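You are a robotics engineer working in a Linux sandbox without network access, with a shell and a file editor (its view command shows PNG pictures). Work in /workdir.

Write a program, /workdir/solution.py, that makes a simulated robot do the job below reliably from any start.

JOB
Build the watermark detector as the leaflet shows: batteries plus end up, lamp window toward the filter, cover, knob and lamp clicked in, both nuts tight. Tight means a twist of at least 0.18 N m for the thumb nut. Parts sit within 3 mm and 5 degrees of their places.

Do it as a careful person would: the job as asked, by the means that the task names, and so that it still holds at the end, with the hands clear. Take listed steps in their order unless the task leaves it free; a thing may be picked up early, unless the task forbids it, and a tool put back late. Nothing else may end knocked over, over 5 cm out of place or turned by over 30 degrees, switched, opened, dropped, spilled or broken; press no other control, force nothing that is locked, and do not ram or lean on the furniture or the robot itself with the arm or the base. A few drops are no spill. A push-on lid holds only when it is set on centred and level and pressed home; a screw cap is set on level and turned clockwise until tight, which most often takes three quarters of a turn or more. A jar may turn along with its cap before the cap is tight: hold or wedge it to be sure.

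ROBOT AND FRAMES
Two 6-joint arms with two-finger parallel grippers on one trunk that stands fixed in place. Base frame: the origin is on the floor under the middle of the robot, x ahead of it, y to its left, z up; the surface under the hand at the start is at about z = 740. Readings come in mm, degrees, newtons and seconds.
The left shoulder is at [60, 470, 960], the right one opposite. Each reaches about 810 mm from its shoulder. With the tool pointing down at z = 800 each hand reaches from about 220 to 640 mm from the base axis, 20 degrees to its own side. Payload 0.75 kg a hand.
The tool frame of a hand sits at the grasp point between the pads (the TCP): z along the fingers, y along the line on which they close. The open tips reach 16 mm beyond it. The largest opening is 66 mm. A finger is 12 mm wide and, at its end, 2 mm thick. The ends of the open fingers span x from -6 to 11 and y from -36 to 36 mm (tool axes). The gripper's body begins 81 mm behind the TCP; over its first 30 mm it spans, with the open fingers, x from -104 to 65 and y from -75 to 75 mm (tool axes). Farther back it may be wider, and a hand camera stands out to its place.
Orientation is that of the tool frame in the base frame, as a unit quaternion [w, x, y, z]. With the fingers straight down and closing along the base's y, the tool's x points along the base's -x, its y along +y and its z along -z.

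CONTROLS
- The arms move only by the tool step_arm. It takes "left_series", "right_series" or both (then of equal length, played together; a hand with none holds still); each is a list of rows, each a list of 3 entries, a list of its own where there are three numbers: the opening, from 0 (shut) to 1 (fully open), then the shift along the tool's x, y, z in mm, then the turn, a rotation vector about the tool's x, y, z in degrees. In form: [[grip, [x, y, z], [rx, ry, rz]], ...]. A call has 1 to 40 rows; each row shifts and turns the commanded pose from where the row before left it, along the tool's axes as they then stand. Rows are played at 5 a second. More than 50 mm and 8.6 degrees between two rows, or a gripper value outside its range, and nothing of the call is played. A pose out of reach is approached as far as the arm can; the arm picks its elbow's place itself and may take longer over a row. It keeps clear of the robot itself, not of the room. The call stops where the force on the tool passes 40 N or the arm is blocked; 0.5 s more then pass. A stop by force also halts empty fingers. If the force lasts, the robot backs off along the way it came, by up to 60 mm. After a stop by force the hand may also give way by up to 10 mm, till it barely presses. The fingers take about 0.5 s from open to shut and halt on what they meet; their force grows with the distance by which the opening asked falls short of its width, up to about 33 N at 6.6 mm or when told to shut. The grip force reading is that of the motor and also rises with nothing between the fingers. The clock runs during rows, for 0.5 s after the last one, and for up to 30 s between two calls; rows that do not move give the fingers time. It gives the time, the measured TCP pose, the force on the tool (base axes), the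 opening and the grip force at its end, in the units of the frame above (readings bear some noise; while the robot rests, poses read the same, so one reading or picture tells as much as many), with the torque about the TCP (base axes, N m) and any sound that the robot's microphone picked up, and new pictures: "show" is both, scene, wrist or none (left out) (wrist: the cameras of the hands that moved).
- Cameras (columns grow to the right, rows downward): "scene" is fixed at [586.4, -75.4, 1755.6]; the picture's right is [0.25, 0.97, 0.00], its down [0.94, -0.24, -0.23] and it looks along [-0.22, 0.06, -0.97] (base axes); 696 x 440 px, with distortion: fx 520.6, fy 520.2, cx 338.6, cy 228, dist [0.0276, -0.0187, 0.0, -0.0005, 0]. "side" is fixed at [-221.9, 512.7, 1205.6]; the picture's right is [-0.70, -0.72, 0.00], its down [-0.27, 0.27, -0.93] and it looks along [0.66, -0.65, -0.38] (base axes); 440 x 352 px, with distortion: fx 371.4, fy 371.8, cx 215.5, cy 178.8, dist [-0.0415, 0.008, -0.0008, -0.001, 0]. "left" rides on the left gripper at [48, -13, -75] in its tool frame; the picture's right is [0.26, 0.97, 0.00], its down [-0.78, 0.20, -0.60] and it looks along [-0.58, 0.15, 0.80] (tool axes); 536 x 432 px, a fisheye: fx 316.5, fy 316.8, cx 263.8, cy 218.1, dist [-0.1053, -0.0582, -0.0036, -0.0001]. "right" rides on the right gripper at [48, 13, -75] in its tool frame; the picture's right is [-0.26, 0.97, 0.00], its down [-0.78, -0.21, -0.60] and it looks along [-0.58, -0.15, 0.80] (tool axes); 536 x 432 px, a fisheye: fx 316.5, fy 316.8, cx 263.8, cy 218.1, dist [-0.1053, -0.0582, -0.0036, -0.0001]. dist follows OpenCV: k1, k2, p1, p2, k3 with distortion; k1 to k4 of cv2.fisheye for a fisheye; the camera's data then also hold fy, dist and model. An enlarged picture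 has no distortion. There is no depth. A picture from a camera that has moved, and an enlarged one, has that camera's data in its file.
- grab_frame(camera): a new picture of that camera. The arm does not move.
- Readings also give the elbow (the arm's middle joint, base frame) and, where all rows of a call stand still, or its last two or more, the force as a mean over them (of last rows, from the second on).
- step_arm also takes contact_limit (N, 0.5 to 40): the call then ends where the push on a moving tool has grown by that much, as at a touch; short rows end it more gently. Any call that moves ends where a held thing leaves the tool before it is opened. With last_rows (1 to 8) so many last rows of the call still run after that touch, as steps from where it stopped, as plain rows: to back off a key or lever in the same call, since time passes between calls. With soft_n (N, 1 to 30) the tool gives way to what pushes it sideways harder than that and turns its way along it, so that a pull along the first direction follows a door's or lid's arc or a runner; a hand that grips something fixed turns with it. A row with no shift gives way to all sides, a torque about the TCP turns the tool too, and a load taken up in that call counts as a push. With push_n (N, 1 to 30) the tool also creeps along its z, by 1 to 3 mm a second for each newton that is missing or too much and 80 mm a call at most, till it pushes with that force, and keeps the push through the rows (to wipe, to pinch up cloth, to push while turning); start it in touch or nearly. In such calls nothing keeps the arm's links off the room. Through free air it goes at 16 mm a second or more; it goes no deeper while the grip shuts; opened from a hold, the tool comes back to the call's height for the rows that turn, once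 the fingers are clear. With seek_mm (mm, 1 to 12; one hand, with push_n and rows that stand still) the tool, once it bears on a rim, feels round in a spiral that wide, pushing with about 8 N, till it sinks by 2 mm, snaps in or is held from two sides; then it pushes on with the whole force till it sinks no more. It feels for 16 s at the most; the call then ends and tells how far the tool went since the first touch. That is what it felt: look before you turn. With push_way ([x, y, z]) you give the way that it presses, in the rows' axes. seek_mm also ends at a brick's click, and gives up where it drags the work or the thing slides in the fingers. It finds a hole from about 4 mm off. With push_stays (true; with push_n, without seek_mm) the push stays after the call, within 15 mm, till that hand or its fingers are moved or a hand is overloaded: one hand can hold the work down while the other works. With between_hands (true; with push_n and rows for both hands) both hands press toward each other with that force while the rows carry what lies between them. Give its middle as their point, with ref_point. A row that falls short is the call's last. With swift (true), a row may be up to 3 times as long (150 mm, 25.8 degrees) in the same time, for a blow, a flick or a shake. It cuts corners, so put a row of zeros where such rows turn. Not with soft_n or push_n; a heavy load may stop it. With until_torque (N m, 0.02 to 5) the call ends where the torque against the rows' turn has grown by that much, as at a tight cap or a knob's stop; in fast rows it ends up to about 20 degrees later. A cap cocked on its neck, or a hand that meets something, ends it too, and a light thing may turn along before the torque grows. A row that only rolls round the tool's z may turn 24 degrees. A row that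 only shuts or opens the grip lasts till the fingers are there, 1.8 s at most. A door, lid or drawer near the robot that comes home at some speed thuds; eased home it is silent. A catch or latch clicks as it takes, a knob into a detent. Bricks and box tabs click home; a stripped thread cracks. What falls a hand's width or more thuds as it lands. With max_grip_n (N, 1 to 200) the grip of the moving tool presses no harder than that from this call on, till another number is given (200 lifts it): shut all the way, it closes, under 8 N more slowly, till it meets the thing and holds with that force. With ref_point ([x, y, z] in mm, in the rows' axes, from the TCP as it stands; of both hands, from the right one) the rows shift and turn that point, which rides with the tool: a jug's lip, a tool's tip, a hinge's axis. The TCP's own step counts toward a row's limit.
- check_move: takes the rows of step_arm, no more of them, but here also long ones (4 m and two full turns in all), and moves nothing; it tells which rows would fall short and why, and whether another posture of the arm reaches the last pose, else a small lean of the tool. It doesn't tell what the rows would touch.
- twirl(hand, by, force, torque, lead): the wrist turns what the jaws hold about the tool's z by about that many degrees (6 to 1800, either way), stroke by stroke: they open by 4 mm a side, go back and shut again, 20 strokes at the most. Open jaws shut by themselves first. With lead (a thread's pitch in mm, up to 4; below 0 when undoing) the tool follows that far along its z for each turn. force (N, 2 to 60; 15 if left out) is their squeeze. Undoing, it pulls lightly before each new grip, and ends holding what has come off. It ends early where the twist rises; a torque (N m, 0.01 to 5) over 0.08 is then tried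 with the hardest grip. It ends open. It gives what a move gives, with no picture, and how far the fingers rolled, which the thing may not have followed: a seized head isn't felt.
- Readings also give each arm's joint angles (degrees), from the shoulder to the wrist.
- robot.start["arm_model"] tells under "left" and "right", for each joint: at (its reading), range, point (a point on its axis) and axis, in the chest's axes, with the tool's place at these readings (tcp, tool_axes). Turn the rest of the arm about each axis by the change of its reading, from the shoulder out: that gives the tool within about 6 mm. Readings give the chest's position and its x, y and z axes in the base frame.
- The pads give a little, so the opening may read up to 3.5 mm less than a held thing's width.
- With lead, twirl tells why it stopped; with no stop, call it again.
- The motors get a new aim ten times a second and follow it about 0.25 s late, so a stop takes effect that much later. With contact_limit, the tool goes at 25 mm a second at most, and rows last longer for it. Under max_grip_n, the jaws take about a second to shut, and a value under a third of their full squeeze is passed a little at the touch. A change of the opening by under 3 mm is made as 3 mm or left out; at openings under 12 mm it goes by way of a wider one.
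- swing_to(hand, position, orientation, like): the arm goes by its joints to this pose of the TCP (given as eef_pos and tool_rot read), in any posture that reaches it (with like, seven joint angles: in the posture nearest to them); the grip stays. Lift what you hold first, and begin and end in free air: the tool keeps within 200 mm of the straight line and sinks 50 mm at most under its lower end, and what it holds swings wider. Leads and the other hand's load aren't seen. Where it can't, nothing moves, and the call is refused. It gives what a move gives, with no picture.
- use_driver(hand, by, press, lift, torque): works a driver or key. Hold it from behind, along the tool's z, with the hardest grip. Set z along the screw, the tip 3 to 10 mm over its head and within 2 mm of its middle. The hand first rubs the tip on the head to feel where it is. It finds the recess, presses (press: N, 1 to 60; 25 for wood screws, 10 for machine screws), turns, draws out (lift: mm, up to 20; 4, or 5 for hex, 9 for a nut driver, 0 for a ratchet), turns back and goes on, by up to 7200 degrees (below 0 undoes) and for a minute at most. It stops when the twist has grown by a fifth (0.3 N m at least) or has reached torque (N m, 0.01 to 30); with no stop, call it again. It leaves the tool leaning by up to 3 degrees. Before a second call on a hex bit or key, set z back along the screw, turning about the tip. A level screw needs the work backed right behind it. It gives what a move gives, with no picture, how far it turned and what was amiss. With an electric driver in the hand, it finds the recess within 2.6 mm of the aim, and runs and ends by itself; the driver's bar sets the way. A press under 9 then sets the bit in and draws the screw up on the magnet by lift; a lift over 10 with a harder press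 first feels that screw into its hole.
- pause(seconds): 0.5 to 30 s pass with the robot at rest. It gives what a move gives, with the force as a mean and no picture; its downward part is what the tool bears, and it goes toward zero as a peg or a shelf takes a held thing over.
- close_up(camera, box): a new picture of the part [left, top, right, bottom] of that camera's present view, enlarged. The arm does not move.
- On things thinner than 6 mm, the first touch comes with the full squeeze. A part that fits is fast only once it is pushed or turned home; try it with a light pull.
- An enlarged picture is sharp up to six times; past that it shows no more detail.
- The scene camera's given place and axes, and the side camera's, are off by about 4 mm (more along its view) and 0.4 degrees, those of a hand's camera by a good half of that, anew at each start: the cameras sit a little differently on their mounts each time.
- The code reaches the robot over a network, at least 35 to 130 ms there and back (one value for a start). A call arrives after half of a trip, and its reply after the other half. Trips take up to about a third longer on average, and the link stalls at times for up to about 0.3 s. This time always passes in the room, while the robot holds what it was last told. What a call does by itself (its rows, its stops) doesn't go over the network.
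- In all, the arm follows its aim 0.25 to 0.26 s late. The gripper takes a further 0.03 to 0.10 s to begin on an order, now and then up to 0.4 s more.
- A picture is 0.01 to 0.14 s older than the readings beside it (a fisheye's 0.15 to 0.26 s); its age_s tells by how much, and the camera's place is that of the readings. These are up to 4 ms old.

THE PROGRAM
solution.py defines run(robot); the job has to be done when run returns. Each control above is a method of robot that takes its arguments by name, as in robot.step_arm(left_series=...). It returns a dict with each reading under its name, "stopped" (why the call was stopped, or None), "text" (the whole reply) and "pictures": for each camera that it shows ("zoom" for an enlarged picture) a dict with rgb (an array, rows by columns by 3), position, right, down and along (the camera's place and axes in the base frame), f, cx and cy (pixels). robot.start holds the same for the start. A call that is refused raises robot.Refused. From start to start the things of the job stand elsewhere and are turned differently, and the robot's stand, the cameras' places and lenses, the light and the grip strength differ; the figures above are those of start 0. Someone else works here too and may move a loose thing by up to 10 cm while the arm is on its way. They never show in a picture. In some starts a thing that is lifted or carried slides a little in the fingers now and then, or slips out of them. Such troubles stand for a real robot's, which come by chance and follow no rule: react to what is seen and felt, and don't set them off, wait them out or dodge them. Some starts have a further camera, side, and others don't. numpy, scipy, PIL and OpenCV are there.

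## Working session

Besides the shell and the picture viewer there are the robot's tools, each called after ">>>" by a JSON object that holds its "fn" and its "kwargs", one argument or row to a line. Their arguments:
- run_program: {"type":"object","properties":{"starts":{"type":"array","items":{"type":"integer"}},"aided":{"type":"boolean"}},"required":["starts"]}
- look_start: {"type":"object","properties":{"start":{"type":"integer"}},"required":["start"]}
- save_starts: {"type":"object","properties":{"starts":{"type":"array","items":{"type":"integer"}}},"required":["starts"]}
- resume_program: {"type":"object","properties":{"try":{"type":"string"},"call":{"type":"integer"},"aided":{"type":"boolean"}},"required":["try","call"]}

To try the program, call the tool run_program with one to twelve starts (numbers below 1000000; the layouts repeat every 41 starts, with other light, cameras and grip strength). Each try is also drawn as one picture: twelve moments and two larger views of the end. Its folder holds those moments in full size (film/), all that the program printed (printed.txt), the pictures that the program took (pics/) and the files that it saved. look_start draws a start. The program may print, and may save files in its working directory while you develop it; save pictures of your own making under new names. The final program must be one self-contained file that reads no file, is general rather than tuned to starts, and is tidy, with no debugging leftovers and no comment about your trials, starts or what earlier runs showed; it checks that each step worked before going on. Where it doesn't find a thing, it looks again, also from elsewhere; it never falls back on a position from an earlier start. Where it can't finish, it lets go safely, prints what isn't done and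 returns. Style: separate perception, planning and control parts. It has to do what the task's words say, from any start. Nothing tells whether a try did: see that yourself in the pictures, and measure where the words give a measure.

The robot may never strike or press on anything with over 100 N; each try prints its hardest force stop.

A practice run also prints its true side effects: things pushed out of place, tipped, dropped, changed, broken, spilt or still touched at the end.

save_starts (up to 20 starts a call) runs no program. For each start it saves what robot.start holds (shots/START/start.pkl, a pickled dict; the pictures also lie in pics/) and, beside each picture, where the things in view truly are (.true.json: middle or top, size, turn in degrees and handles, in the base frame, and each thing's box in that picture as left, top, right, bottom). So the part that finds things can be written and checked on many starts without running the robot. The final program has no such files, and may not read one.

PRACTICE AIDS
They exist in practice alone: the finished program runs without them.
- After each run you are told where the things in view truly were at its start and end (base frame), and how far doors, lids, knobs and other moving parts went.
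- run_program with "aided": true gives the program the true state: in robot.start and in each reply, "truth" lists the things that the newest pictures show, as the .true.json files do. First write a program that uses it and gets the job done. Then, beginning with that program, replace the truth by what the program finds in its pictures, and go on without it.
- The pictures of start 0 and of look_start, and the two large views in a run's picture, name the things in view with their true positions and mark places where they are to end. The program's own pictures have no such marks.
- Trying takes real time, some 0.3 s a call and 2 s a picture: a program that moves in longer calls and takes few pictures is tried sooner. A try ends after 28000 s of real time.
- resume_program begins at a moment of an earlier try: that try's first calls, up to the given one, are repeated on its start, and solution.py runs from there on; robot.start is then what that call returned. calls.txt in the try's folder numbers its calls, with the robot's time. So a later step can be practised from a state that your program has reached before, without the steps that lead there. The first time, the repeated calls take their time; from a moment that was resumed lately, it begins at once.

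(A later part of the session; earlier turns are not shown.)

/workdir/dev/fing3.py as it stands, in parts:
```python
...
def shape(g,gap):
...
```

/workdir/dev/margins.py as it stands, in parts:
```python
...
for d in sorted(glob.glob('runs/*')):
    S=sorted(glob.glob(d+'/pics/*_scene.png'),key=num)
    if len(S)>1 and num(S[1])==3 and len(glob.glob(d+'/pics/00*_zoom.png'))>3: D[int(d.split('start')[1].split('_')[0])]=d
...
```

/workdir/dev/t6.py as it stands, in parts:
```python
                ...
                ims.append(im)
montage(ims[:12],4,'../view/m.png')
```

>>> {"fn": "run_program", "kwargs": {
  "starts": [267,310,331,374,436,451,506,562,609,653]
}}

```text
start 267: the program ran to its end; ended at 1307 s after 934 calls; force stops 0; side effects: none; picture: runs/032_start267/film.png
truly, at the start (base frame, mm): detector case middle [466.0, -66.0, 792.0], turned 83.0 degrees; anvil plate middle [492.0, -220.0, 746.0], turned -42.0 degrees; stamp carrier middle [358.0, -337.0, 745.0], turned -177.0 degrees; acrylic block middle [580.0, -240.0, 754.0], turned -8.0 degrees; pressure bridge middle [312.0, -162.0, 744.0], turned -49.0 degrees; battery middle [359.0, 144.0, 765.0], turned 156.0 degrees; battery middle [602.0, -33.0, 765.0], turned -128.0 degrees; orange filter middle [526.0, 252.0, 775.0], turned -104.0 degrees; thumb nut middle [376.0, 85.0, 747.0], turned 1.0 degrees; thumb nut middle [319.0, 196.0, 747.0], turned 31.0 degrees; battery cover middle [459.0, 159.0, 760.0], turned -77.0 degrees; plug-in lamp middle [256.0, -14.0, 766.0], turned 109.0 degrees; dimmer knob middle [455.0, 94.0, 748.0], turned -16.0 degrees; filter stand middle [526.0, 252.0, 748.0], turned -104.0 degrees; title plate middle [400.0, 415.0, 754.0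], turned -90.0 degrees; cover rack middle [445.0, 415.0, 745.0], turned -90.0 degrees
truly, at the end (base frame, mm): detector case middle [361.0, -38.0, 792.0], turned 81.0 degrees; anvil plate middle [379.0, -19.0, 778.0], turned 81.0 degrees; stamp carrier middle [379.0, -19.0, 789.0], turned -100.0 degrees; acrylic block middle [379.0, -18.0, 808.0], turned 80.0 degrees; pressure bridge middle [379.0, -18.0, 826.0], turned -99.0 degrees; battery middle [345.0, -102.0, 783.0], turned 81.0 degrees; battery middle [316.0, -97.0, 783.0], turned -117.0 degrees; orange filter middle [345.0, -13.0, 789.0], turned -99.0 degrees; thumb nut middle [385.0, 23.0, 838.0], turned -17.0 degrees; thumb nut middle [372.0, -60.0, 838.0], turned -11.0 degrees; battery cover middle [330.0, -100.0, 792.0], turned 82.0 degrees; plug-in lamp middle [323.0, -9.0, 784.0], turned 80.0 degrees; dimmer knob middle [388.0, -109.0, 780.0], turned -73.0 degrees; title plate middle [400.0, 415.0, 754.0], turned -90.0 degrees
the nuts take twists of 0.26 and 0.36 N m
the detector is built

start 310: the program ran to its end; ended at 1411 s after 1024 calls; force stops 0; side effects: none; picture: runs/032_start310/film.png
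truly, at the start (base frame, mm): detector case middle [417.0, 40.0, 792.0], turned 13.0 degrees; anvil plate middle [369.0, -209.0, 746.0], turned 120.0 degrees; stamp carrier middle [630.0, -72.0, 745.0], turned 158.0 degrees; acrylic block middle [542.0, -137.0, 754.0], turned 80.0 degrees; pressure bridge middle [633.0, -238.0, 744.0], turned -78.0 degrees; battery middle [391.0, 240.0, 765.0], turned -60.0 degrees; battery middle [429.0, 310.0, 765.0], turned -5.0 degrees; orange filter middle [458.0, 210.0, 775.0], turned -98.0 degrees; thumb nut middle [562.0, -217.0, 747.0], turned -109.0 degrees; thumb nut middle [574.0, 31.0, 747.0], turned 139.0 degrees; battery cover middle [587.0, 260.0, 760.0], turned 28.0 degrees; plug-in lamp middle [309.0, 217.0, 766.0], turned -114.0 degrees; dimmer knob middle [643.0, 386.0, 748.0], turned 122.0 degrees; filter stand middle [458.0, 210.0, 748.0], turned -98.0 degrees; title plate middle [450.0, 465.0, 754.0], turned -90.0 degrees; cover rack middle [495.0, 465.0, 745.0], turned -90.0 degrees
truly, at the end (base frame, mm): detector case middle [394.0, 79.0, 792.0], turned 17.0 degrees; anvil plate middle [418.0, 71.0, 778.0], turned -163.0 degrees; stamp carrier middle [419.0, 71.0, 789.0], turned 17.0 degrees; acrylic block middle [418.0, 72.0, 808.0], turned -163.0 degrees; pressure bridge middle [419.0, 71.0, 826.0], turned 17.0 degrees; battery middle [321.0, 94.0, 783.0], turned -92.0 degrees; battery middle [330.0, 65.0, 783.0], turned -46.0 degrees; orange filter middle [409.0, 105.0, 789.0], turned -163.0 degrees; thumb nut middle [459.0, 84.0, 838.0], turned 8.0 degrees; thumb nut middle [379.0, 59.0, 838.0], turned 29.0 degrees; battery cover middle [325.0, 80.0, 792.0], turned 17.0 degrees; plug-in lamp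 middle [403.0, 126.0, 785.0], turned 17.0 degrees; dimmer knob middle [342.0, 23.0, 780.0], turned -56.0 degrees
trouble: stopped in row 7 (left hand): the held thing left the tool; the commanded pose is now the measured one
the nuts take twists of 0.27 and 0.32 N m
the detector is built

start 331: the program ran to its end; ended at 1351 s after 1026 calls; force stops 0; side effects: none; picture: runs/032_start331/film.png
truly, at the start (base frame, mm): detector case middle [515.0, 34.0, 792.0], turned -150.0 degrees; anvil plate middle [506.0, -247.0, 746.0], turned 12.0 degrees; stamp carrier middle [539.0, -116.0, 745.0], turned -90.0 degrees; acrylic block middle [641.0, -197.0, 754.0], turned 16.0 degrees; pressure bridge middle [390.0, -243.0, 744.0], turned -55.0 degrees; battery middle [366.0, 3.0, 765.0], turned 44.0 degrees; battery middle [336.0, -101.0, 765.0], turned 141.0 degrees; orange filter middle [588.0, 207.0, 775.0], turned -93.0 degrees; thumb nut middle [364.0, 85.0, 747.0], turned -66.0 degrees; thumb nut middle [397.0, -141.0, 747.0], turned 6.0 degrees; battery cover middle [337.0, 299.0, 760.0], turned -9.0 degrees; plug-in lamp middle [427.0, 180.0, 766.0], turned -6.0 degrees; dimmer knob middle [595.0, 272.0, 748.0], turned -15.0 degrees; filter stand middle [588.0, 207.0, 748.0], turned -93.0 degrees; title plate middle [450.0, 465.0, 754.0], turned -90.0 degrees; cover rack middle [495.0, 465.0, 745.0], turned -90.0 degrees
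truly, at the end (base frame, mm): detector case middle [434.0, 136.0, 792.0], turned -149.0 degrees; anvil plate middle [409.0, 137.0, 778.0], turned -150.0 degrees; stamp carrier middle [408.0, 137.0, 789.0], turned 31.0 degrees; acrylic block middle [409.0, 137.0, 808.0], turned -149.0 degrees; pressure bridge middle [408.0, 137.0, 826.0], turned 30.0 degrees; battery middle [510.0, 139.0, 783.0], turned 76.0 degrees; battery middle [494.0, 164.0, 783.0], turned -37.0 degrees; orange filter middle [425.0, 108.0, 789.0], turned 31.0 degrees; thumb nut middle [444.0, 158.0, 838.0], turned -120.0 degrees; thumb nut middle [372.0, 115.0, 838.0], turned -5.0 degrees; battery cover middle [502.0, 152.0, 792.0], turned 31.0 degrees; plug-in lamp middle [437.0, 89.0, 784.0], turned -149.0 degrees; dimmer knob middle [472.0, 202.0, 780.0], turned 30.0 degrees
the nuts take twists of 0.25 and 0.36 N m
the detector is built

start 374: the program ran to its end; ended at 1431 s after 1021 calls; force stops 0; side effects: none; picture: runs/032_start374/film.png
truly, at the start (base frame, mm): detector case middle [504.0, 87.0, 792.0], turned -59.0 degrees; anvil plate middle [298.0, -193.0, 746.0], turned -133.0 degrees; stamp carrier middle [595.0, -126.0, 745.0], turned -93.0 degrees; acrylic block middle [626.0, -269.0, 754.0], turned -90.0 degrees; pressure bridge middle [406.0, -281.0, 744.0], turned -28.0 degrees; battery middle [472.0, -54.0, 765.0], turned 89.0 degrees; battery middle [349.0, 27.0, 765.0], turned 128.0 degrees; orange filter middle [496.0, 250.0, 775.0], turned -87.0 degrees; thumb nut middle [381.0, -81.0, 747.0], turned -42.0 degrees; thumb nut middle [309.0, -21.0, 747.0], turned -177.0 degrees; battery cover middle [396.0, 342.0, 760.0],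 turned -123.0 degrees; plug-in lamp middle [707.0, 329.0, 766.0], turned 179.0 degrees; dimmer knob middle [320.0, 110.0, 748.0], turned 13.0 degrees; filter stand middle [496.0, 250.0, 748.0], turned -87.0 degrees; title plate middle [400.0, 465.0, 754.0], turned -90.0 degrees; cover rack middle [445.0, 465.0, 745.0], turned -90.0 degrees
truly, at the end (base frame, mm): detector case middle [350.0, 32.0, 792.0], turned -61.0 degrees; anvil plate middle [348.0, 5.0, 778.0], turned -61.0 degrees; stamp carrier middle [348.0, 6.0, 789.0], turned 119.0 degrees; acrylic block middle [347.0, 6.0, 808.0], turned 119.0 degrees; pressure bridge middle [348.0, 6.0, 826.0], turned 119.0 degrees; battery middle [324.0, 92.0, 783.0], turned -3.0 degrees; battery middle [349.0, 106.0, 783.0], turned 120.0 degrees; orange filter middle [378.0, 22.0, 789.0], turned -61.0 degrees; thumb nut middle [369.0, -31.0, 838.0], turned -13.0 degrees; thumb nut middle [328.0, 43.0, 838.0], turned 101.0 degrees; battery cover middle [336.0, 100.0, 792.0], turned -61.0 degrees; plug-in lamp middle [397.0, 33.0, 784.0], turned -61.0 degrees; dimmer knob middle [285.0, 71.0, 780.0], turned 10.0 degrees
trouble: the anvil plate is not where it was
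trouble: the anvil plate is not where it was
the nuts take twists of 0.25 and 0.36 N m
the detector is built

start 436: the program ran to its end; ended at 1360 s after 983 calls; force stops 0; side effects: none; picture: runs/032_start436/film.png
truly, at the start (base frame, mm): detector case middle [545.0, 30.0, 792.0], turned -168.0 degrees; anvil plate middle [345.0, -141.0, 746.0], turned -15.0 degrees; stamp carrier middle [436.0, -91.0, 745.0], turned -172.0 degrees; acrylic block middle [425.0, -282.0, 754.0], turned 135.0 degrees; pressure bridge middle [564.0, -130.0, 744.0], turned -111.0 degrees; battery middle [438.0, 218.0, 765.0], turned -163.0 degrees; battery middle [359.0, 45.0, 765.0], turned 134.0 degrees; orange filter middle [510.0, 253.0, 775.0], turned -78.0 degrees; thumb nut middle [385.0, 321.0, 747.0], turned -121.0 degrees; thumb nut middle [414.0, -199.0, 747.0], turned 151.0 degrees; battery cover middle [611.0, 179.0, 760.0], turned 145.0 degrees; plug-in lamp middle [668.0, 322.0, 766.0], turned 87.0 degrees; dimmer knob middle [566.0, 299.0, 748.0], turned 109.0 degrees; filter stand middle [510.0, 253.0, 748.0], turned -78.0 degrees
truly, at the end (base frame, mm): detector case middle [386.0, 117.0, 792.0], turned -166.0 degrees; anvil plate middle [362.0, 125.0, 778.0], turned -166.0 degrees; stamp carrier middle [362.0, 125.0, 789.0], turned 14.0 degrees; acrylic block middle [361.0, 126.0, 808.0], turned 14.0 degrees; pressure bridge middle [361.0, 126.0, 826.0], turned 14.0 degrees; battery middle [458.0, 99.0, 783.0], turned 179.0 degrees; battery middle [451.0, 127.0, 783.0], turned 133.0 degrees; orange filter middle [369.0, 92.0, 789.0], turned -167.0 degrees; thumb nut middle [402.0, 136.0, 838.0], turned 169.0 degrees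; thumb nut middle [320.0, 116.0, 838.0], turned 140.0 degrees; battery cover middle [455.0, 113.0, 792.0], turned -166.0 degrees; plug-in lamp middle [375.0, 71.0, 784.0], turned -167.0 degrees; dimmer knob middle [441.0, 170.0, 780.0], turned 74.0 degrees
the nuts take twists of 0.27 and 0.34 N m
the detector is built

start 451: the program ran to its end; ended at 1228 s after 893 calls; force stops 0; side effects: none; picture: runs/032_start451/film.png
truly, at the start (base frame, mm): detector case middle [446.0, -25.0, 792.0], turned -88.0 degrees; anvil plate middle [342.0, -177.0, 746.0], turned -68.0 degrees; stamp carrier middle [292.0, -88.0, 745.0], turned 142.0 degrees; acrylic block middle [326.0, -274.0, 754.0], turned 118.0 degrees; pressure bridge middle [440.0, -302.0, 744.0], turned 84.0 degrees; battery middle [272.0, -14.0, 765.0], turned 118.0 degrees; battery middle [534.0, 129.0, 765.0], turned 0.0 degrees; orange filter middle [580.0, 212.0, 775.0], turned -106.0 degrees; thumb nut middle [327.0, -1.0, 747.0], turned 52.0 degrees; thumb nut middle [396.0, 105.0, 747.0], turned -170.0 degrees; battery cover middle [490.0, 244.0, 760.0], turned 95.0 degrees; plug-in lamp middle [583.0, -102.0, 766.0], turned -98.0 degrees; dimmer knob middle [343.0, 161.0, 748.0], turned 134.0 degrees; filter stand middle [580.0, 212.0, 748.0], turned -106.0 degrees; title plate middle [400.0, 415.0, 754.0], turned -90.0 degrees; cover rack middle [445.0, 415.0, 745.0], turned -90.0 degrees
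truly, at the end (base frame, mm): detector case middle [371.0, -42.0, 792.0], turned -89.0 degrees; anvil plate middle [357.0, -65.0, 778.0], turned -89.0 degrees; stamp carrier middle [358.0, -64.0, 789.0], turned 91.0 degrees; acrylic block middle [358.0, -64.0, 808.0], turned 91.0 degrees; pressure bridge middle [358.0, -65.0, 826.0], turned 91.0 degrees; battery middle [376.0, 23.0, 783.0], turned 150.0 degrees; battery middle [405.0, 24.0, 783.0], turned -26.0 degrees; orange filter middle [392.0, -64.0, 789.0], turned 91.0 degrees; thumb nut middle [358.0, -107.0, 838.0], turned -61.0 degrees; thumb nut middle [356.0, -23.0, 838.0], turned 164.0 degrees; battery cover middle [391.0, 24.0, 792.0], turned 91.0 degrees; plug-in lamp middle [413.0, -64.0, 784.0], turned -89.0 degrees; dimmer knob middle [332.0, 23.0, 780.0], turned 120.0 degrees
trouble: the stamp carrier is not where it was
the nuts take twists of 0.34 and 0.26 N m
the detector is built

start 506: the program ran to its end; ended at 1243 s after 930 calls; force stops 0; side effects: none; picture: runs/032_start506/film.png
truly, at the start (base frame, mm): detector case middle [380.0, -190.0, 792.0], turned 115.0 degrees; anvil plate middle [438.0, 57.0, 746.0], turned 166.0 degrees; stamp carrier middle [482.0, -399.0, 745.0], turned 89.0 degrees; acrylic block middle [564.0, -116.0, 754.0], turned 140.0 degrees; pressure bridge middle [651.0, -334.0, 744.0], turned 173.0 degrees; battery middle [621.0, 114.0, 765.0], turned -102.0 degrees; battery middle [311.0, 97.0, 765.0], turned 145.0 degrees; orange filter middle [558.0, 155.0, 775.0], turned -111.0 degrees; thumb nut middle [423.0, 153.0, 747.0], turned 108.0 degrees; thumb nut middle [386.0, -343.0, 747.0], turned -151.0 degrees; battery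 cover middle [663.0, 278.0, 760.0], turned -17.0 degrees; plug-in lamp middle [447.0, -36.0, 766.0], turned 18.0 degrees; dimmer knob middle [391.0, 253.0, 748.0], turned 78.0 degrees; filter stand middle [558.0, 155.0, 748.0], turned -111.0 degrees; title plate middle [450.0, 365.0, 754.0], turned -90.0 degrees; cover rack middle [495.0, 365.0, 745.0], turned -90.0 degrees
truly, at the end (base frame, mm): detector case middle [376.0, -189.0, 792.0], turned 114.0 degrees; anvil plate middle [380.0, -163.0, 778.0], turned 114.0 degrees; stamp carrier middle [380.0, -163.0, 789.0], turned 114.0 degrees; acrylic block middle [380.0, -163.0, 808.0], turned 115.0 degrees; pressure bridge middle [380.0, -164.0, 826.0], turned -66.0 degrees; battery middle [398.0, -251.0, 783.0], turned -151.0 degrees; battery middle [371.0, -263.0, 783.0], turned 127.0 degrees; orange filter middle [349.0, -176.0, 789.0], turned 115.0 degrees; thumb nut middle [363.0, -125.0, 838.0], turned -4.0 degrees; thumb nut middle [398.0, -201.0, 838.0], turned -126.0 degrees; battery cover middle [385.0, -258.0, 792.0], turned -66.0 degrees; plug-in lamp middle [329.0, -186.0, 784.0], turned 115.0 degrees; dimmer knob middle [438.0, -233.0, 780.0], turned 25.0 degrees
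the nuts take twists of 0.31 and 0.31 N m
the detector is built

start 562: the program ran to its end; ended at 1243 s after 921 calls; force stops 0; side effects: none; picture: runs/032_start562/film.png
truly, at the start (base frame, mm): detector case middle [497.0, -147.0, 792.0], turned 154.0 degrees; anvil plate middle [297.0, -168.0, 746.0], turned 122.0 degrees; stamp carrier middle [314.0, -263.0, 745.0], turned -106.0 degrees; acrylic block middle [547.0, -340.0, 754.0], turned -51.0 degrees; pressure bridge middle [353.0, -382.0, 744.0], turned -82.0 degrees; battery middle [358.0, -10.0, 765.0], turned 35.0 degrees; battery middle [479.0, 30.0, 765.0], turned -104.0 degrees; orange filter middle [480.0, 212.0, 775.0], turned -60.0 degrees; thumb nut middle [268.0, 160.0, 747.0], turned 168.0 degrees; thumb nut middle [377.0, 81.0, 747.0], turned 134.0 degrees; battery cover middle [336.0, 192.0, 760.0], turned 50.0 degrees; plug-in lamp middle [318.0, 106.0, 766.0], turned -28.0 degrees; dimmer knob middle [478.0, 112.0, 748.0], turned -54.0 degrees; filter stand middle [480.0, 212.0, 748.0], turned -60.0 degrees; title plate middle [400.0, 365.0, 754.0], turned -90.0 degrees; cover rack middle [445.0, 365.0, 745.0], turned -90.0 degrees
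truly, at the end (base frame, mm): detector case middle [460.0, -174.0, 792.0], turned 156.0 degrees; anvil plate middle [446.0, -152.0, 778.0], turned -24.0 degrees; stamp carrier middle [445.0, -152.0, 789.0], turned 156.0 degrees; acrylic block middle [445.0, -152.0, 808.0], turned -24.0 degrees; pressure bridge middle [445.0, -153.0, 826.0], turned 156.0 degrees; battery middle [506.0, -233.0, 783.0], turned 10.0 degrees; battery middle [518.0, -206.0, 783.0], turned -136.0 degrees; orange filter middle [432.0, -184.0, 789.0], turned -24.0 degrees; thumb nut middle [484.0, -169.0, 838.0], turned 110.0 degrees; thumb nut middle [407.0, -135.0, 838.0], turned 65.0 degrees; battery cover middle [512.0, -220.0, 792.0], turned -24.0 degrees; plug-in lamp middle [423.0, -203.0, 784.0], turned 157.0 degrees; dimmer knob middle [535.0, -166.0, 780.0], turned -102.0 degrees; title plate middle [400.0, 365.0, 754.0], turned -90.0 degrees
trouble: the battery is not where it was
the nuts take twists of 0.31 and 0.31 N m
the detector is built

start 609: the program ran to its end; ended at 1040 s after 793 calls; force stops 0; side effects: none; picture: runs/032_start609/film.png
truly, at the start (base frame, mm): detector case middle [457.0, -267.0, 792.0], turned -88.0 degrees; anvil plate middle [293.0, -338.0, 746.0], turned 86.0 degrees; stamp carrier middle [283.0, -462.0, 745.0], turned 120.0 degrees; acrylic block middle [384.0, -60.0, 754.0], turned 145.0 degrees; pressure bridge middle [497.0, -454.0, 744.0], turned 97.0 degrees; battery middle [278.0, -1.0, 765.0], turned -168.0 degrees; battery middle [444.0, 83.0, 765.0], turned -96.0 degrees; orange filter middle [624.0, 40.0, 775.0], turned -61.0 degrees; thumb nut middle [381.0, -131.0, 747.0], turned 80.0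 degrees; thumb nut middle [311.0, -60.0, 747.0], turned -39.0 degrees; battery cover middle [490.0, -108.0, 760.0], turned -57.0 degrees; plug-in lamp middle [567.0, -148.0, 766.0], turned -107.0 degrees; dimmer knob middle [335.0, -214.0, 748.0], turned 120.0 degrees; title plate middle [400.0, 215.0, 754.0], turned -90.0 degrees; cover rack middle [445.0, 215.0, 745.0], turned -90.0 degrees; album cover middle [485.0, 215.0, 753.0], turned -90.0 degrees
truly, at the end (base frame, mm): detector case middle [458.0, -267.0, 792.0], turned -89.0 degrees; anvil plate middle [445.0, -289.0, 778.0], turned 91.0 degrees; stamp carrier middle [445.0, -289.0, 789.0], turned -89.0 degrees; acrylic block middle [445.0, -289.0, 808.0], turned -89.0 degrees; pressure bridge middle [444.0, -290.0, 826.0], turned -89.0 degrees; battery middle [493.0, -202.0, 783.0], turned 154.0 degrees; battery middle [463.0, -202.0, 783.0], turned -142.0 degrees; orange filter middle [479.0, -289.0, 789.0], turned -89.0 degrees; thumb nut middle [444.0, -248.0, 838.0], turned -17.0 degrees; thumb nut middle [445.0, -332.0, 838.0], turned -103.0 degrees; battery cover middle [478.0, -201.0, 792.0], turned -89.0 degrees; plug-in lamp middle [501.0, -289.0, 785.0], turned -89.0 degrees; dimmer knob middle [419.0, -202.0, 780.0], turned 105.0 degrees; orange album leaf middle [343.0, 395.0, 753.0], turned -90.0 degrees; title plate middle [400.0, 215.0, 754.0], turned -90.0 degrees; cover rack middle [445.0, 215.0, 745.0], turned -90.0 degrees
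the nuts take twists of 0.25 and 0.46 N m
the detector is built

start 653: the program ran to its end; ended at 1287 s after 918 calls; force stops 0; side effects: none; picture: runs/032_start653/film.png
truly, at the start (base frame, mm): detector case middle [513.0, -61.0, 792.0], turned 164.0 degrees; anvil plate middle [333.0, -95.0, 746.0], turned 36.0 degrees; stamp carrier middle [535.0, -339.0, 745.0], turned -48.0 degrees; acrylic block middle [470.0, 79.0, 754.0], turned 171.0 degrees; pressure bridge middle [421.0, -272.0, 744.0], turned 138.0 degrees; battery middle [411.0, 205.0, 765.0], turned 104.0 degrees; battery middle [496.0, 255.0, 765.0], turned 160.0 degrees; orange filter middle [594.0, 215.0, 775.0], turned -58.0 degrees; thumb nut middle [538.0, -209.0, 747.0], turned -86.0 degrees; thumb nut middle [338.0, -312.0, 747.0], turned -87.0 degrees; battery cover middle [371.0, 93.0, 760.0], turned 71.0 degrees; plug-in lamp middle [625.0, -281.0, 766.0], turned -169.0 degrees; dimmer knob middle [535.0, 163.0, 748.0], turned 22.0 degrees; title plate middle [450.0, 365.0, 754.0], turned -90.0 degrees; filter stand middle [594.0, 215.0, 748.0], turned -58.0 degrees; cover rack middle [495.0, 365.0, 745.0], turned -90.0 degrees
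truly, at the end (base frame, mm): detector case middle [394.0, -118.0, 792.0], turned 163.0 degrees; anvil plate middle [378.0, -98.0, 778.0], turned -17.0 degrees; stamp carrier middle [378.0, -97.0, 789.0], turned -17.0 degrees; acrylic block middle [378.0, -97.0, 808.0], turned -17.0 degrees; pressure bridge middle [378.0, -97.0, 826.0], turned 163.0 degrees; battery middle [456.0, -142.0, 783.0], turned 57.0 degrees; battery middle [447.0, -171.0, 783.0], turned 115.0 degrees; orange filter middle [368.0, -130.0, 789.0], turned -17.0 degrees; thumb nut middle [337.0, -86.0, 838.0], turned -59.0 degrees; thumb nut middle [417.0, -110.0, 838.0], turned -159.0 degrees; battery cover middle [451.0, -157.0, 792.0], turned -17.0 degrees; plug-in lamp middle [360.0, -152.0, 784.0], turned 163.0 degrees; dimmer knob middle [468.0, -100.0, 780.0], turned -26.0 degrees
the nuts take twists of 0.37 and 0.31 N m
the detector is built
```

```bash
cd /workdir; cat dev/batt.py; cat dev/batt2.py; ls runs/032_start267; cat > /tmp/v.py <<'EOF'
import numpy as np
# case, anvil, carrier, block, bridge, batt, batt, filter, nut, nut, cover, lamp, knob: x y z yaw
R={267:"361 -38 792 81;379 -19 778 81;379 -19 789 -100;379 -18 808 80;379 -18 826 -99;345 -102 783 0;316 -97 783 0;345 -13 789 -99;385 23 838 0;372 -60 838 0;330 -100 792 82;323 -9 784 80;388 -109 780 0",
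310:"394 79 792 17;418 71 778 -163;419 71 789 17;418 72 808 -163;419 71 826 17;321 94 783 0;330 65 783 0;409 105 789 -163;459 84 838 0;379 59 838 0;325 80 792 17;403 126 785 17;342 23 780 0",
331:"434 136 792 -149;409 137 778 -150;408 137 789 31;409 137 808 -149;408 137 826 30;510 139 783 0;494 164 783 0;425 108 789 31;444 158 838 0;372 115 838 0;502 152 792 31;437 89 784 -149;472 202 780 0",
374:"350 32 792 -61;348 5 778 -61;348 6 789 119;347 6 808 119;348 6 826 119;324 92 783 0;349 106 783 0;378 22 789 -61;369 -31 838 0;328 43 838 0;336 100 792 -61;397 33 784 -61;285 71 780 0",
436:"386 117 792 -166;362 125 778 -166;362 125 789 14;361 126 808 14;361 126 826 14;458 99 783 0;451 127 783 0;369 92 789 -167;402 136 838 0;320 116 838 0;455 113 792 -166;375 71 784 -167;441 170 780 0",
451:"371 -42 792 -89;357 -65 778 -89;358 -64 789 91;358 -64 808 91;358 -65 826 91;376 23 783 0;405 24 783 0;392 -64 789 91;358 -107 838 0;356 -23 838 0;391 24 792 91;413 -64 784 -89;332 23 780 0",
506:"376 -189 792 114;380 -163 778 114;380 -163 789 114;380 -163 808 115;380 -164 826 -66;398 -251 783 0;371 -263 783 0;349 -176 789 115;363 -125 838 0;398 -201 838 0;385 -258 792 -66;329 -186 784 115;438 -233 780 0",
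562:"460 -174 792 156;446 -152 778 -24;445 -152 789 156;445 -152 808 -24;445 -153 826 156;506 -233 783 0;518 -206 783 0;432 -184 789 -24;484 -169 838 0;407 -135 838 0;512 -220 792 -24;423 -203 784 157;535 -166 780 0",
609:"458 -267 792 -89;445 -289 778 91;445 -289 789 -89;445 -289 808 -89;444 -290 826 -89;493 -202 783 0;463 -202 783 0;479 -289 789 -89;444 -248 838 0;445 -332 838 0;478 -201 792 -89;501 -289 785 -89;419 -202 780 0",
653:"394 -118 792 163;378 -98 778 -17;378 -97 789 -17;378 -97 808 -17;378 -97 826 163;456 -142 783 0;447 -171 783 0;368 -130 789 -17;337 -86 838 0;417 -110 838 0;451 -157 792 -17;360 -152 784 163;468 -100 780 0"}
P=[([(22,-14)],778,180),([(22,-14)],789,180),([(22,-14)],808,180),([(22,-14)],826.5,180)]+[([(-66,36),(-66,6)],783,0)]*2+[([(22,20)],789,180)]+[([(-20,-14),(64,-14)],838,0)]*2+[([(-66,21)],792,180),([(22,42)],784,360),([(-66,-38)],780,0)]
for s,t in R.items():
    A=np.array([r.split() for r in t.split(';')],float); c=A[0]; a=np.radians(c[3]); M=np.array([[np.cos(a),np.sin(a)],[-np.sin(a),np.cos(a)]])
    d=[min(np.hypot(np.hypot(*(M@(r[:2]-c[:2])-p)),r[2]-z) for p in ps) for r,(ps,z,_) in zip(A[1:],P)]
    y=[abs((r[3]-c[3]+m/2)%m-m/2) for r,(_,_,m) in zip(A[1:],P) if m]
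    print(s,'worst %.1f mm %.0f deg'%(max(d),max(y)))
EOF
python3 /tmp/v.py; python3 dev/batt2.py 032 267:330,-100 310:325,80 331:502,152 374:336,100 436:455,113 451:391,24 506:385,-258 562:512,-220 609:478,-201 653:451,-157; cmp solution.py runs/032_start267/solution.py && echo same
```

```text
"""batt.py run start:x,y ... : best hand picture of both battery tops (cover's end position given)"""
import sys,glob,json,cv2,numpy as np
run=sys.argv[1]; tiles=[]
for a in sys.argv[2:]:
    s,p=a.split(':'); P=np.array([*map(float,p.split(',')),806.])
    best=(-1,None,None)
    for f in sorted(glob.glob(f'runs/{run}_start{s}/pics/*_left.json')+glob.glob(f'runs/{run}_start{s}/pics/*_right.json')):
        n=int(f.split('/')[-1].split('_')[0])
        if not 90<n<480: continue
        c=json.load(open(f)); v=np.array([c['right'],c['down'],c['along']])@(P-c['position'])
        d=np.linalg.norm(v)
        if v[2]<40 or d>210: continue
        u=cv2.fisheye.projectPoints(v.reshape(1,1,3),np.zeros(3),np.zeros(3),np.array([[c['f'],0,c['cx']],[0,c['fy'],c['cy']],[0,0,1]]),np.array(c['dist']))[0].ravel()
        if not(40<u[0]<496 and 20<u[1]<300): continue
        im=cv2.imread(f[:-5]+'.png'); r=int(c['f']*55/d)
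        t=cv2.resize(cv2.getRectSubPix(im,(2*r,2*r),tuple(map(float,u))),(280,280),interpolation=cv2.INTER_CUBIC)
        h=cv2.cvtColor(t[50:230,50:230],cv2.COLOR_BGR2HSV)
        m=((h[...,1]<35)&(h[...,2]>150)).astype(np.uint8); m=cv2.morphologyEx(m,cv2.MORPH_OPEN,cv2.getStructuringElement(2,(25,25)))
        st=cv2.connectedComponentsWithStats(m)[2][1:,4]; st=np.sort(st[st<4500])[::-1]
        sc=(st[1] if len(st)>1 else 0)+m.sum()*.01
        if sc>best[0]: best=(sc,t,n)
    t=best[1] if best[1] is not None else np.zeros((280,280,3),np.uint8)
    cv2.putText(t,f'{s} #{best[2]}',(4,20),0,.6,(0,255,255),2); tiles.append(t)
while len(tiles)%5: tiles.append(tiles[0]*0)
cv2.imwrite('view/batt.png',np.vstack([np.hstack(tiles[i:i+5]) for i in range(0,len(tiles),5)]))
"""batt2.py run start:x,y ... : last picture of each of the first visits at the battery wells"""
import sys,glob,json,cv2,numpy as np
run=sys.argv[1]; rows=[]; S=170; N=7
for a in sys.argv[2:]:
    s,p=a.split(':'); P=np.array([*map(float,p.split(',')),806.]); found=[]
    fs=glob.glob(f'runs/{run}_start{s}/pics/*_left.json')+glob.glob(f'runs/{run}_start{s}/pics/*_right.json')
    for f in sorted(fs,key=lambda f:int(f.split('/')[-1].split('_')[0])):
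        n=int(f.split('/')[-1].split('_')[0])
        c=json.load(open(f)); v=np.array([c['right'],c['down'],c['along']])@(P-c['position']); d=np.linalg.norm(v)
        if n<50 or v[2]<40 or d>190: continue
        u=cv2.fisheye.projectPoints(v.reshape(1,1,3),np.zeros(3),np.zeros(3),np.array([[c['f'],0,c['cx']],[0,c['fy'],c['cy']],[0,0,1]]),np.array(c['dist']))[0].ravel()
        if not(150<u[0]<400 and 60<u[1]<330): continue
        if found and n-found[-1][0]<22: found.pop()
        found.append((n,f,u,int(c['f']*55/d)))
    tiles=[]
    for n,f,u,r in found[:N]:
        t=cv2.resize(cv2.getRectSubPix(cv2.imread(f[:-5]+'.png'),(2*r,2*r),tuple(map(float,u))),(S,S),interpolation=cv2.INTER_AREA)
        cv2.putText(t,f'{s} #{n}',(4,16),0,.5,(0,255,255),2); tiles.append(t)
    rows.append(np.hstack(tiles+[np.zeros((S,S,3),np.uint8)]*(N-len(tiles))))
cv2.imwrite('view/batt2.png',np.vstack(rows))
calls.txt
film
film.png
pics
printed.txt
solution.py
267 worst 1.0 mm 1 deg
310 worst 1.5 mm 0 deg
331 worst 1.1 mm 1 deg
374 worst 1.4 mm 0 deg
436 worst 1.2 mm 1 deg
451 worst 1.1 mm 0 deg
506 worst 1.4 mm 1 deg
562 worst 1.1 mm 1 deg
609 worst 1.6 mm 0 deg
653 worst 1.6 mm 0 deg
same
```

View /workdir/runs/032_start310/film.png

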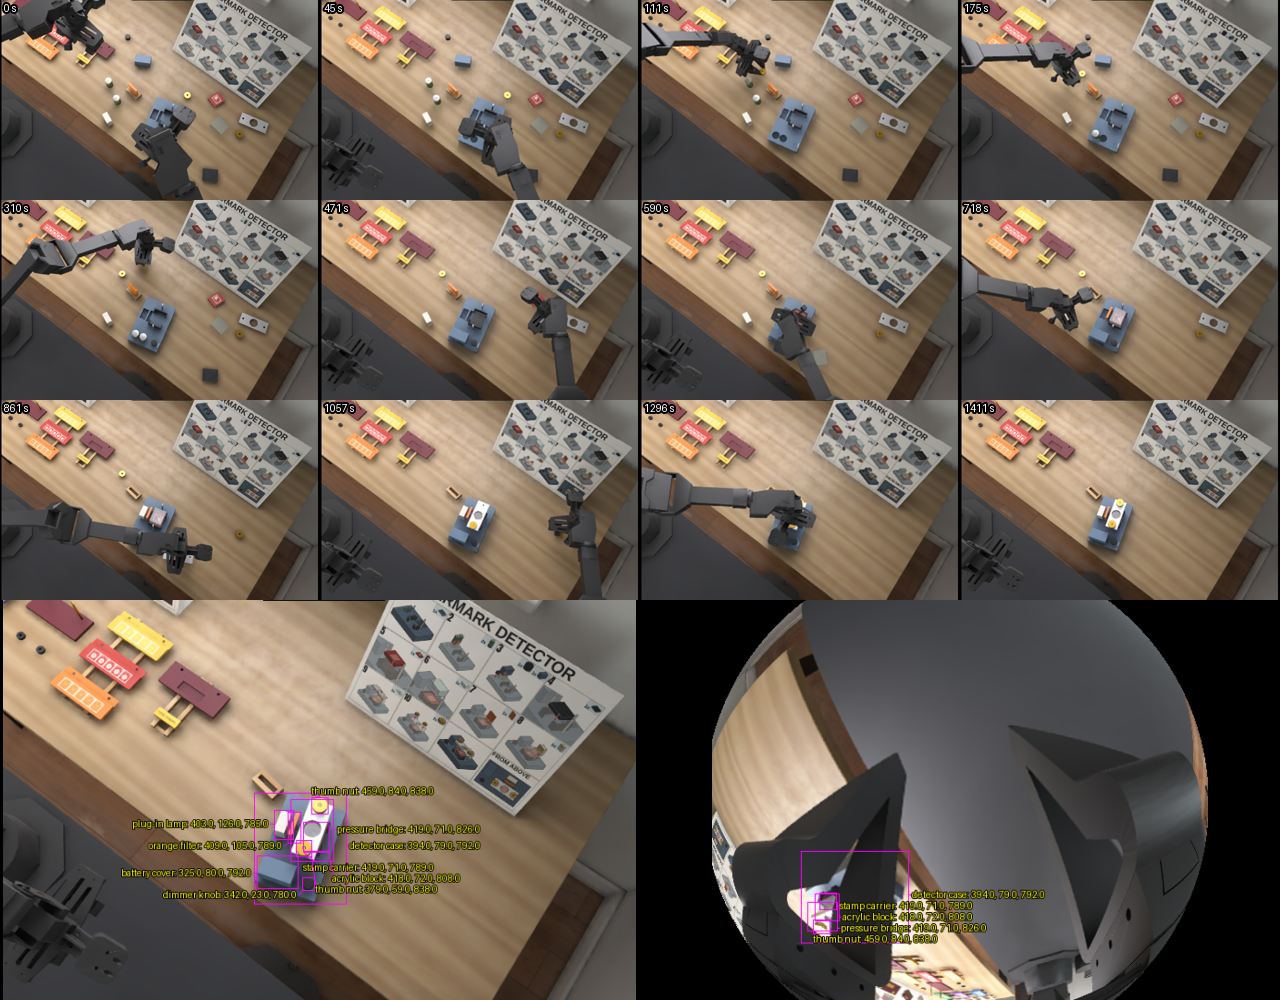

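View /workdir/view/batt2.png

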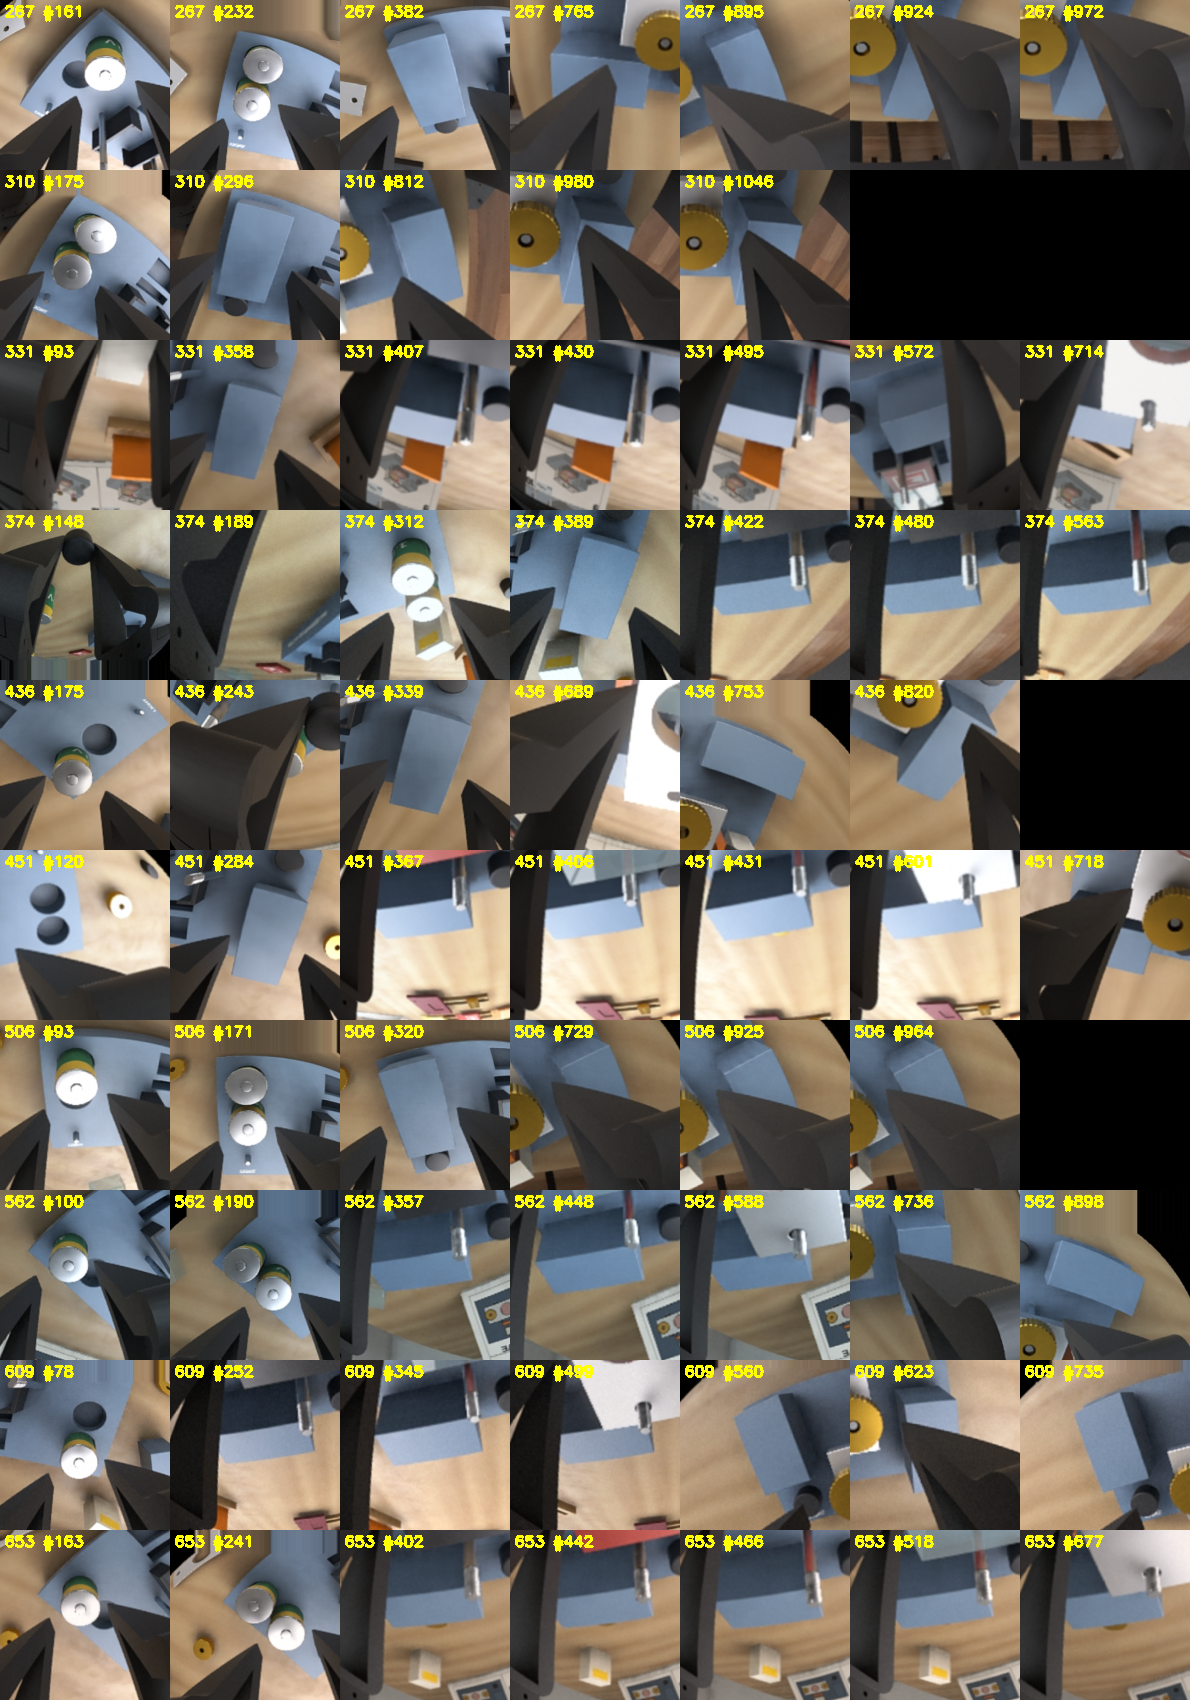

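```bash
cd /workdir && for s in 267 310 331 374 436 451 506 562 609 653; do echo "$s: $(grep -c -i -E 'thud' runs/032_start$s/calls.txt) $(ls runs/032_start$s/pics | grep zoom.png | sed 's/_zoom.png//' | sort -n | tr '\n' ' ')"; done; sed -n 1,5p runs/032_start374/calls.txt | cut -c1-200
```

```text
267: 0 004 005 006 008 009 010 011 012 
310: 0 004 005 006 008 009 010 011 013 014 015 662 663 664 665 
331: 0 004 005 006 008 009 010 011 012 013 014 016 
374: 0 004 005 006 008 009 010 011 012 013 014 399 400 401 402 403 404 456 457 458 459 460 461 462 
436: 0 004 005 006 008 009 010 011 012 013 014 015 178 179 180 181 182 183 184 185 
451: 0 004 005 006 008 009 010 011 012 013 014 016 340 341 342 343 344 345 
506: 0 004 005 006 007 009 010 011 012 013 014 015 017 018 019 
562: 0 004 005 006 008 009 010 011 012 110 111 112 113 114 115 116 117 
609: 0 004 005 007 008 009 010 011 012 
653: 0 004 005 006 008 009 010 011 012 013 014 
1 1.6 s swing_to
2 3.5 s swing_to
3 3.6 s grab_frame
4 5.1 s close_up
5 7.8 s close_up
```

```bash
cd /workdir && python3 dev/batt.py 032 331:502,152 436:455,113 451:391,24 609:478,-201; cat > dev/before.py <<'EOF'
"""before.py run start:pic ... : overhead picture before, the last hand pictures, and the overhead picture at a survey"""
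import sys,glob,cv2,numpy as np
num=lambda f:int(f.split('/')[-1].split('_')[0]); rows=[]
for a in sys.argv[2:]:
    s,n=a.split(':'); n=int(n); d=f'runs/{sys.argv[1]}_start{s}/pics/'
    H=[f for f in sorted(glob.glob(d+'*_left.png')+glob.glob(d+'*_right.png'),key=num) if num(f)<n][-2:]
    S=[f for f in sorted(glob.glob(d+'*_scene.png'),key=num) if num(f)<n][-2:]
    T=[]
    for f in [S[0]]+H+[S[1]]:
        im=cv2.imread(f); im=cv2.resize(im,(round(im.shape[1]*290/im.shape[0]),290),interpolation=cv2.INTER_AREA); cv2.putText(im,f'{s} #{num(f)}',(4,20),0,.6,(0,255,255),2); T.append(im)
    rows.append(np.hstack(T))
w=max(r.shape[1] for r in rows); cv2.imwrite('view/m.png',np.vstack([np.pad(r,((0,0),(0,w-r.shape[1]),(0,0))) for r in rows]))
EOF
python3 dev/before.py 032 374:399 374:456 451:340 562:110 310:662
```

```text
(no output)
```

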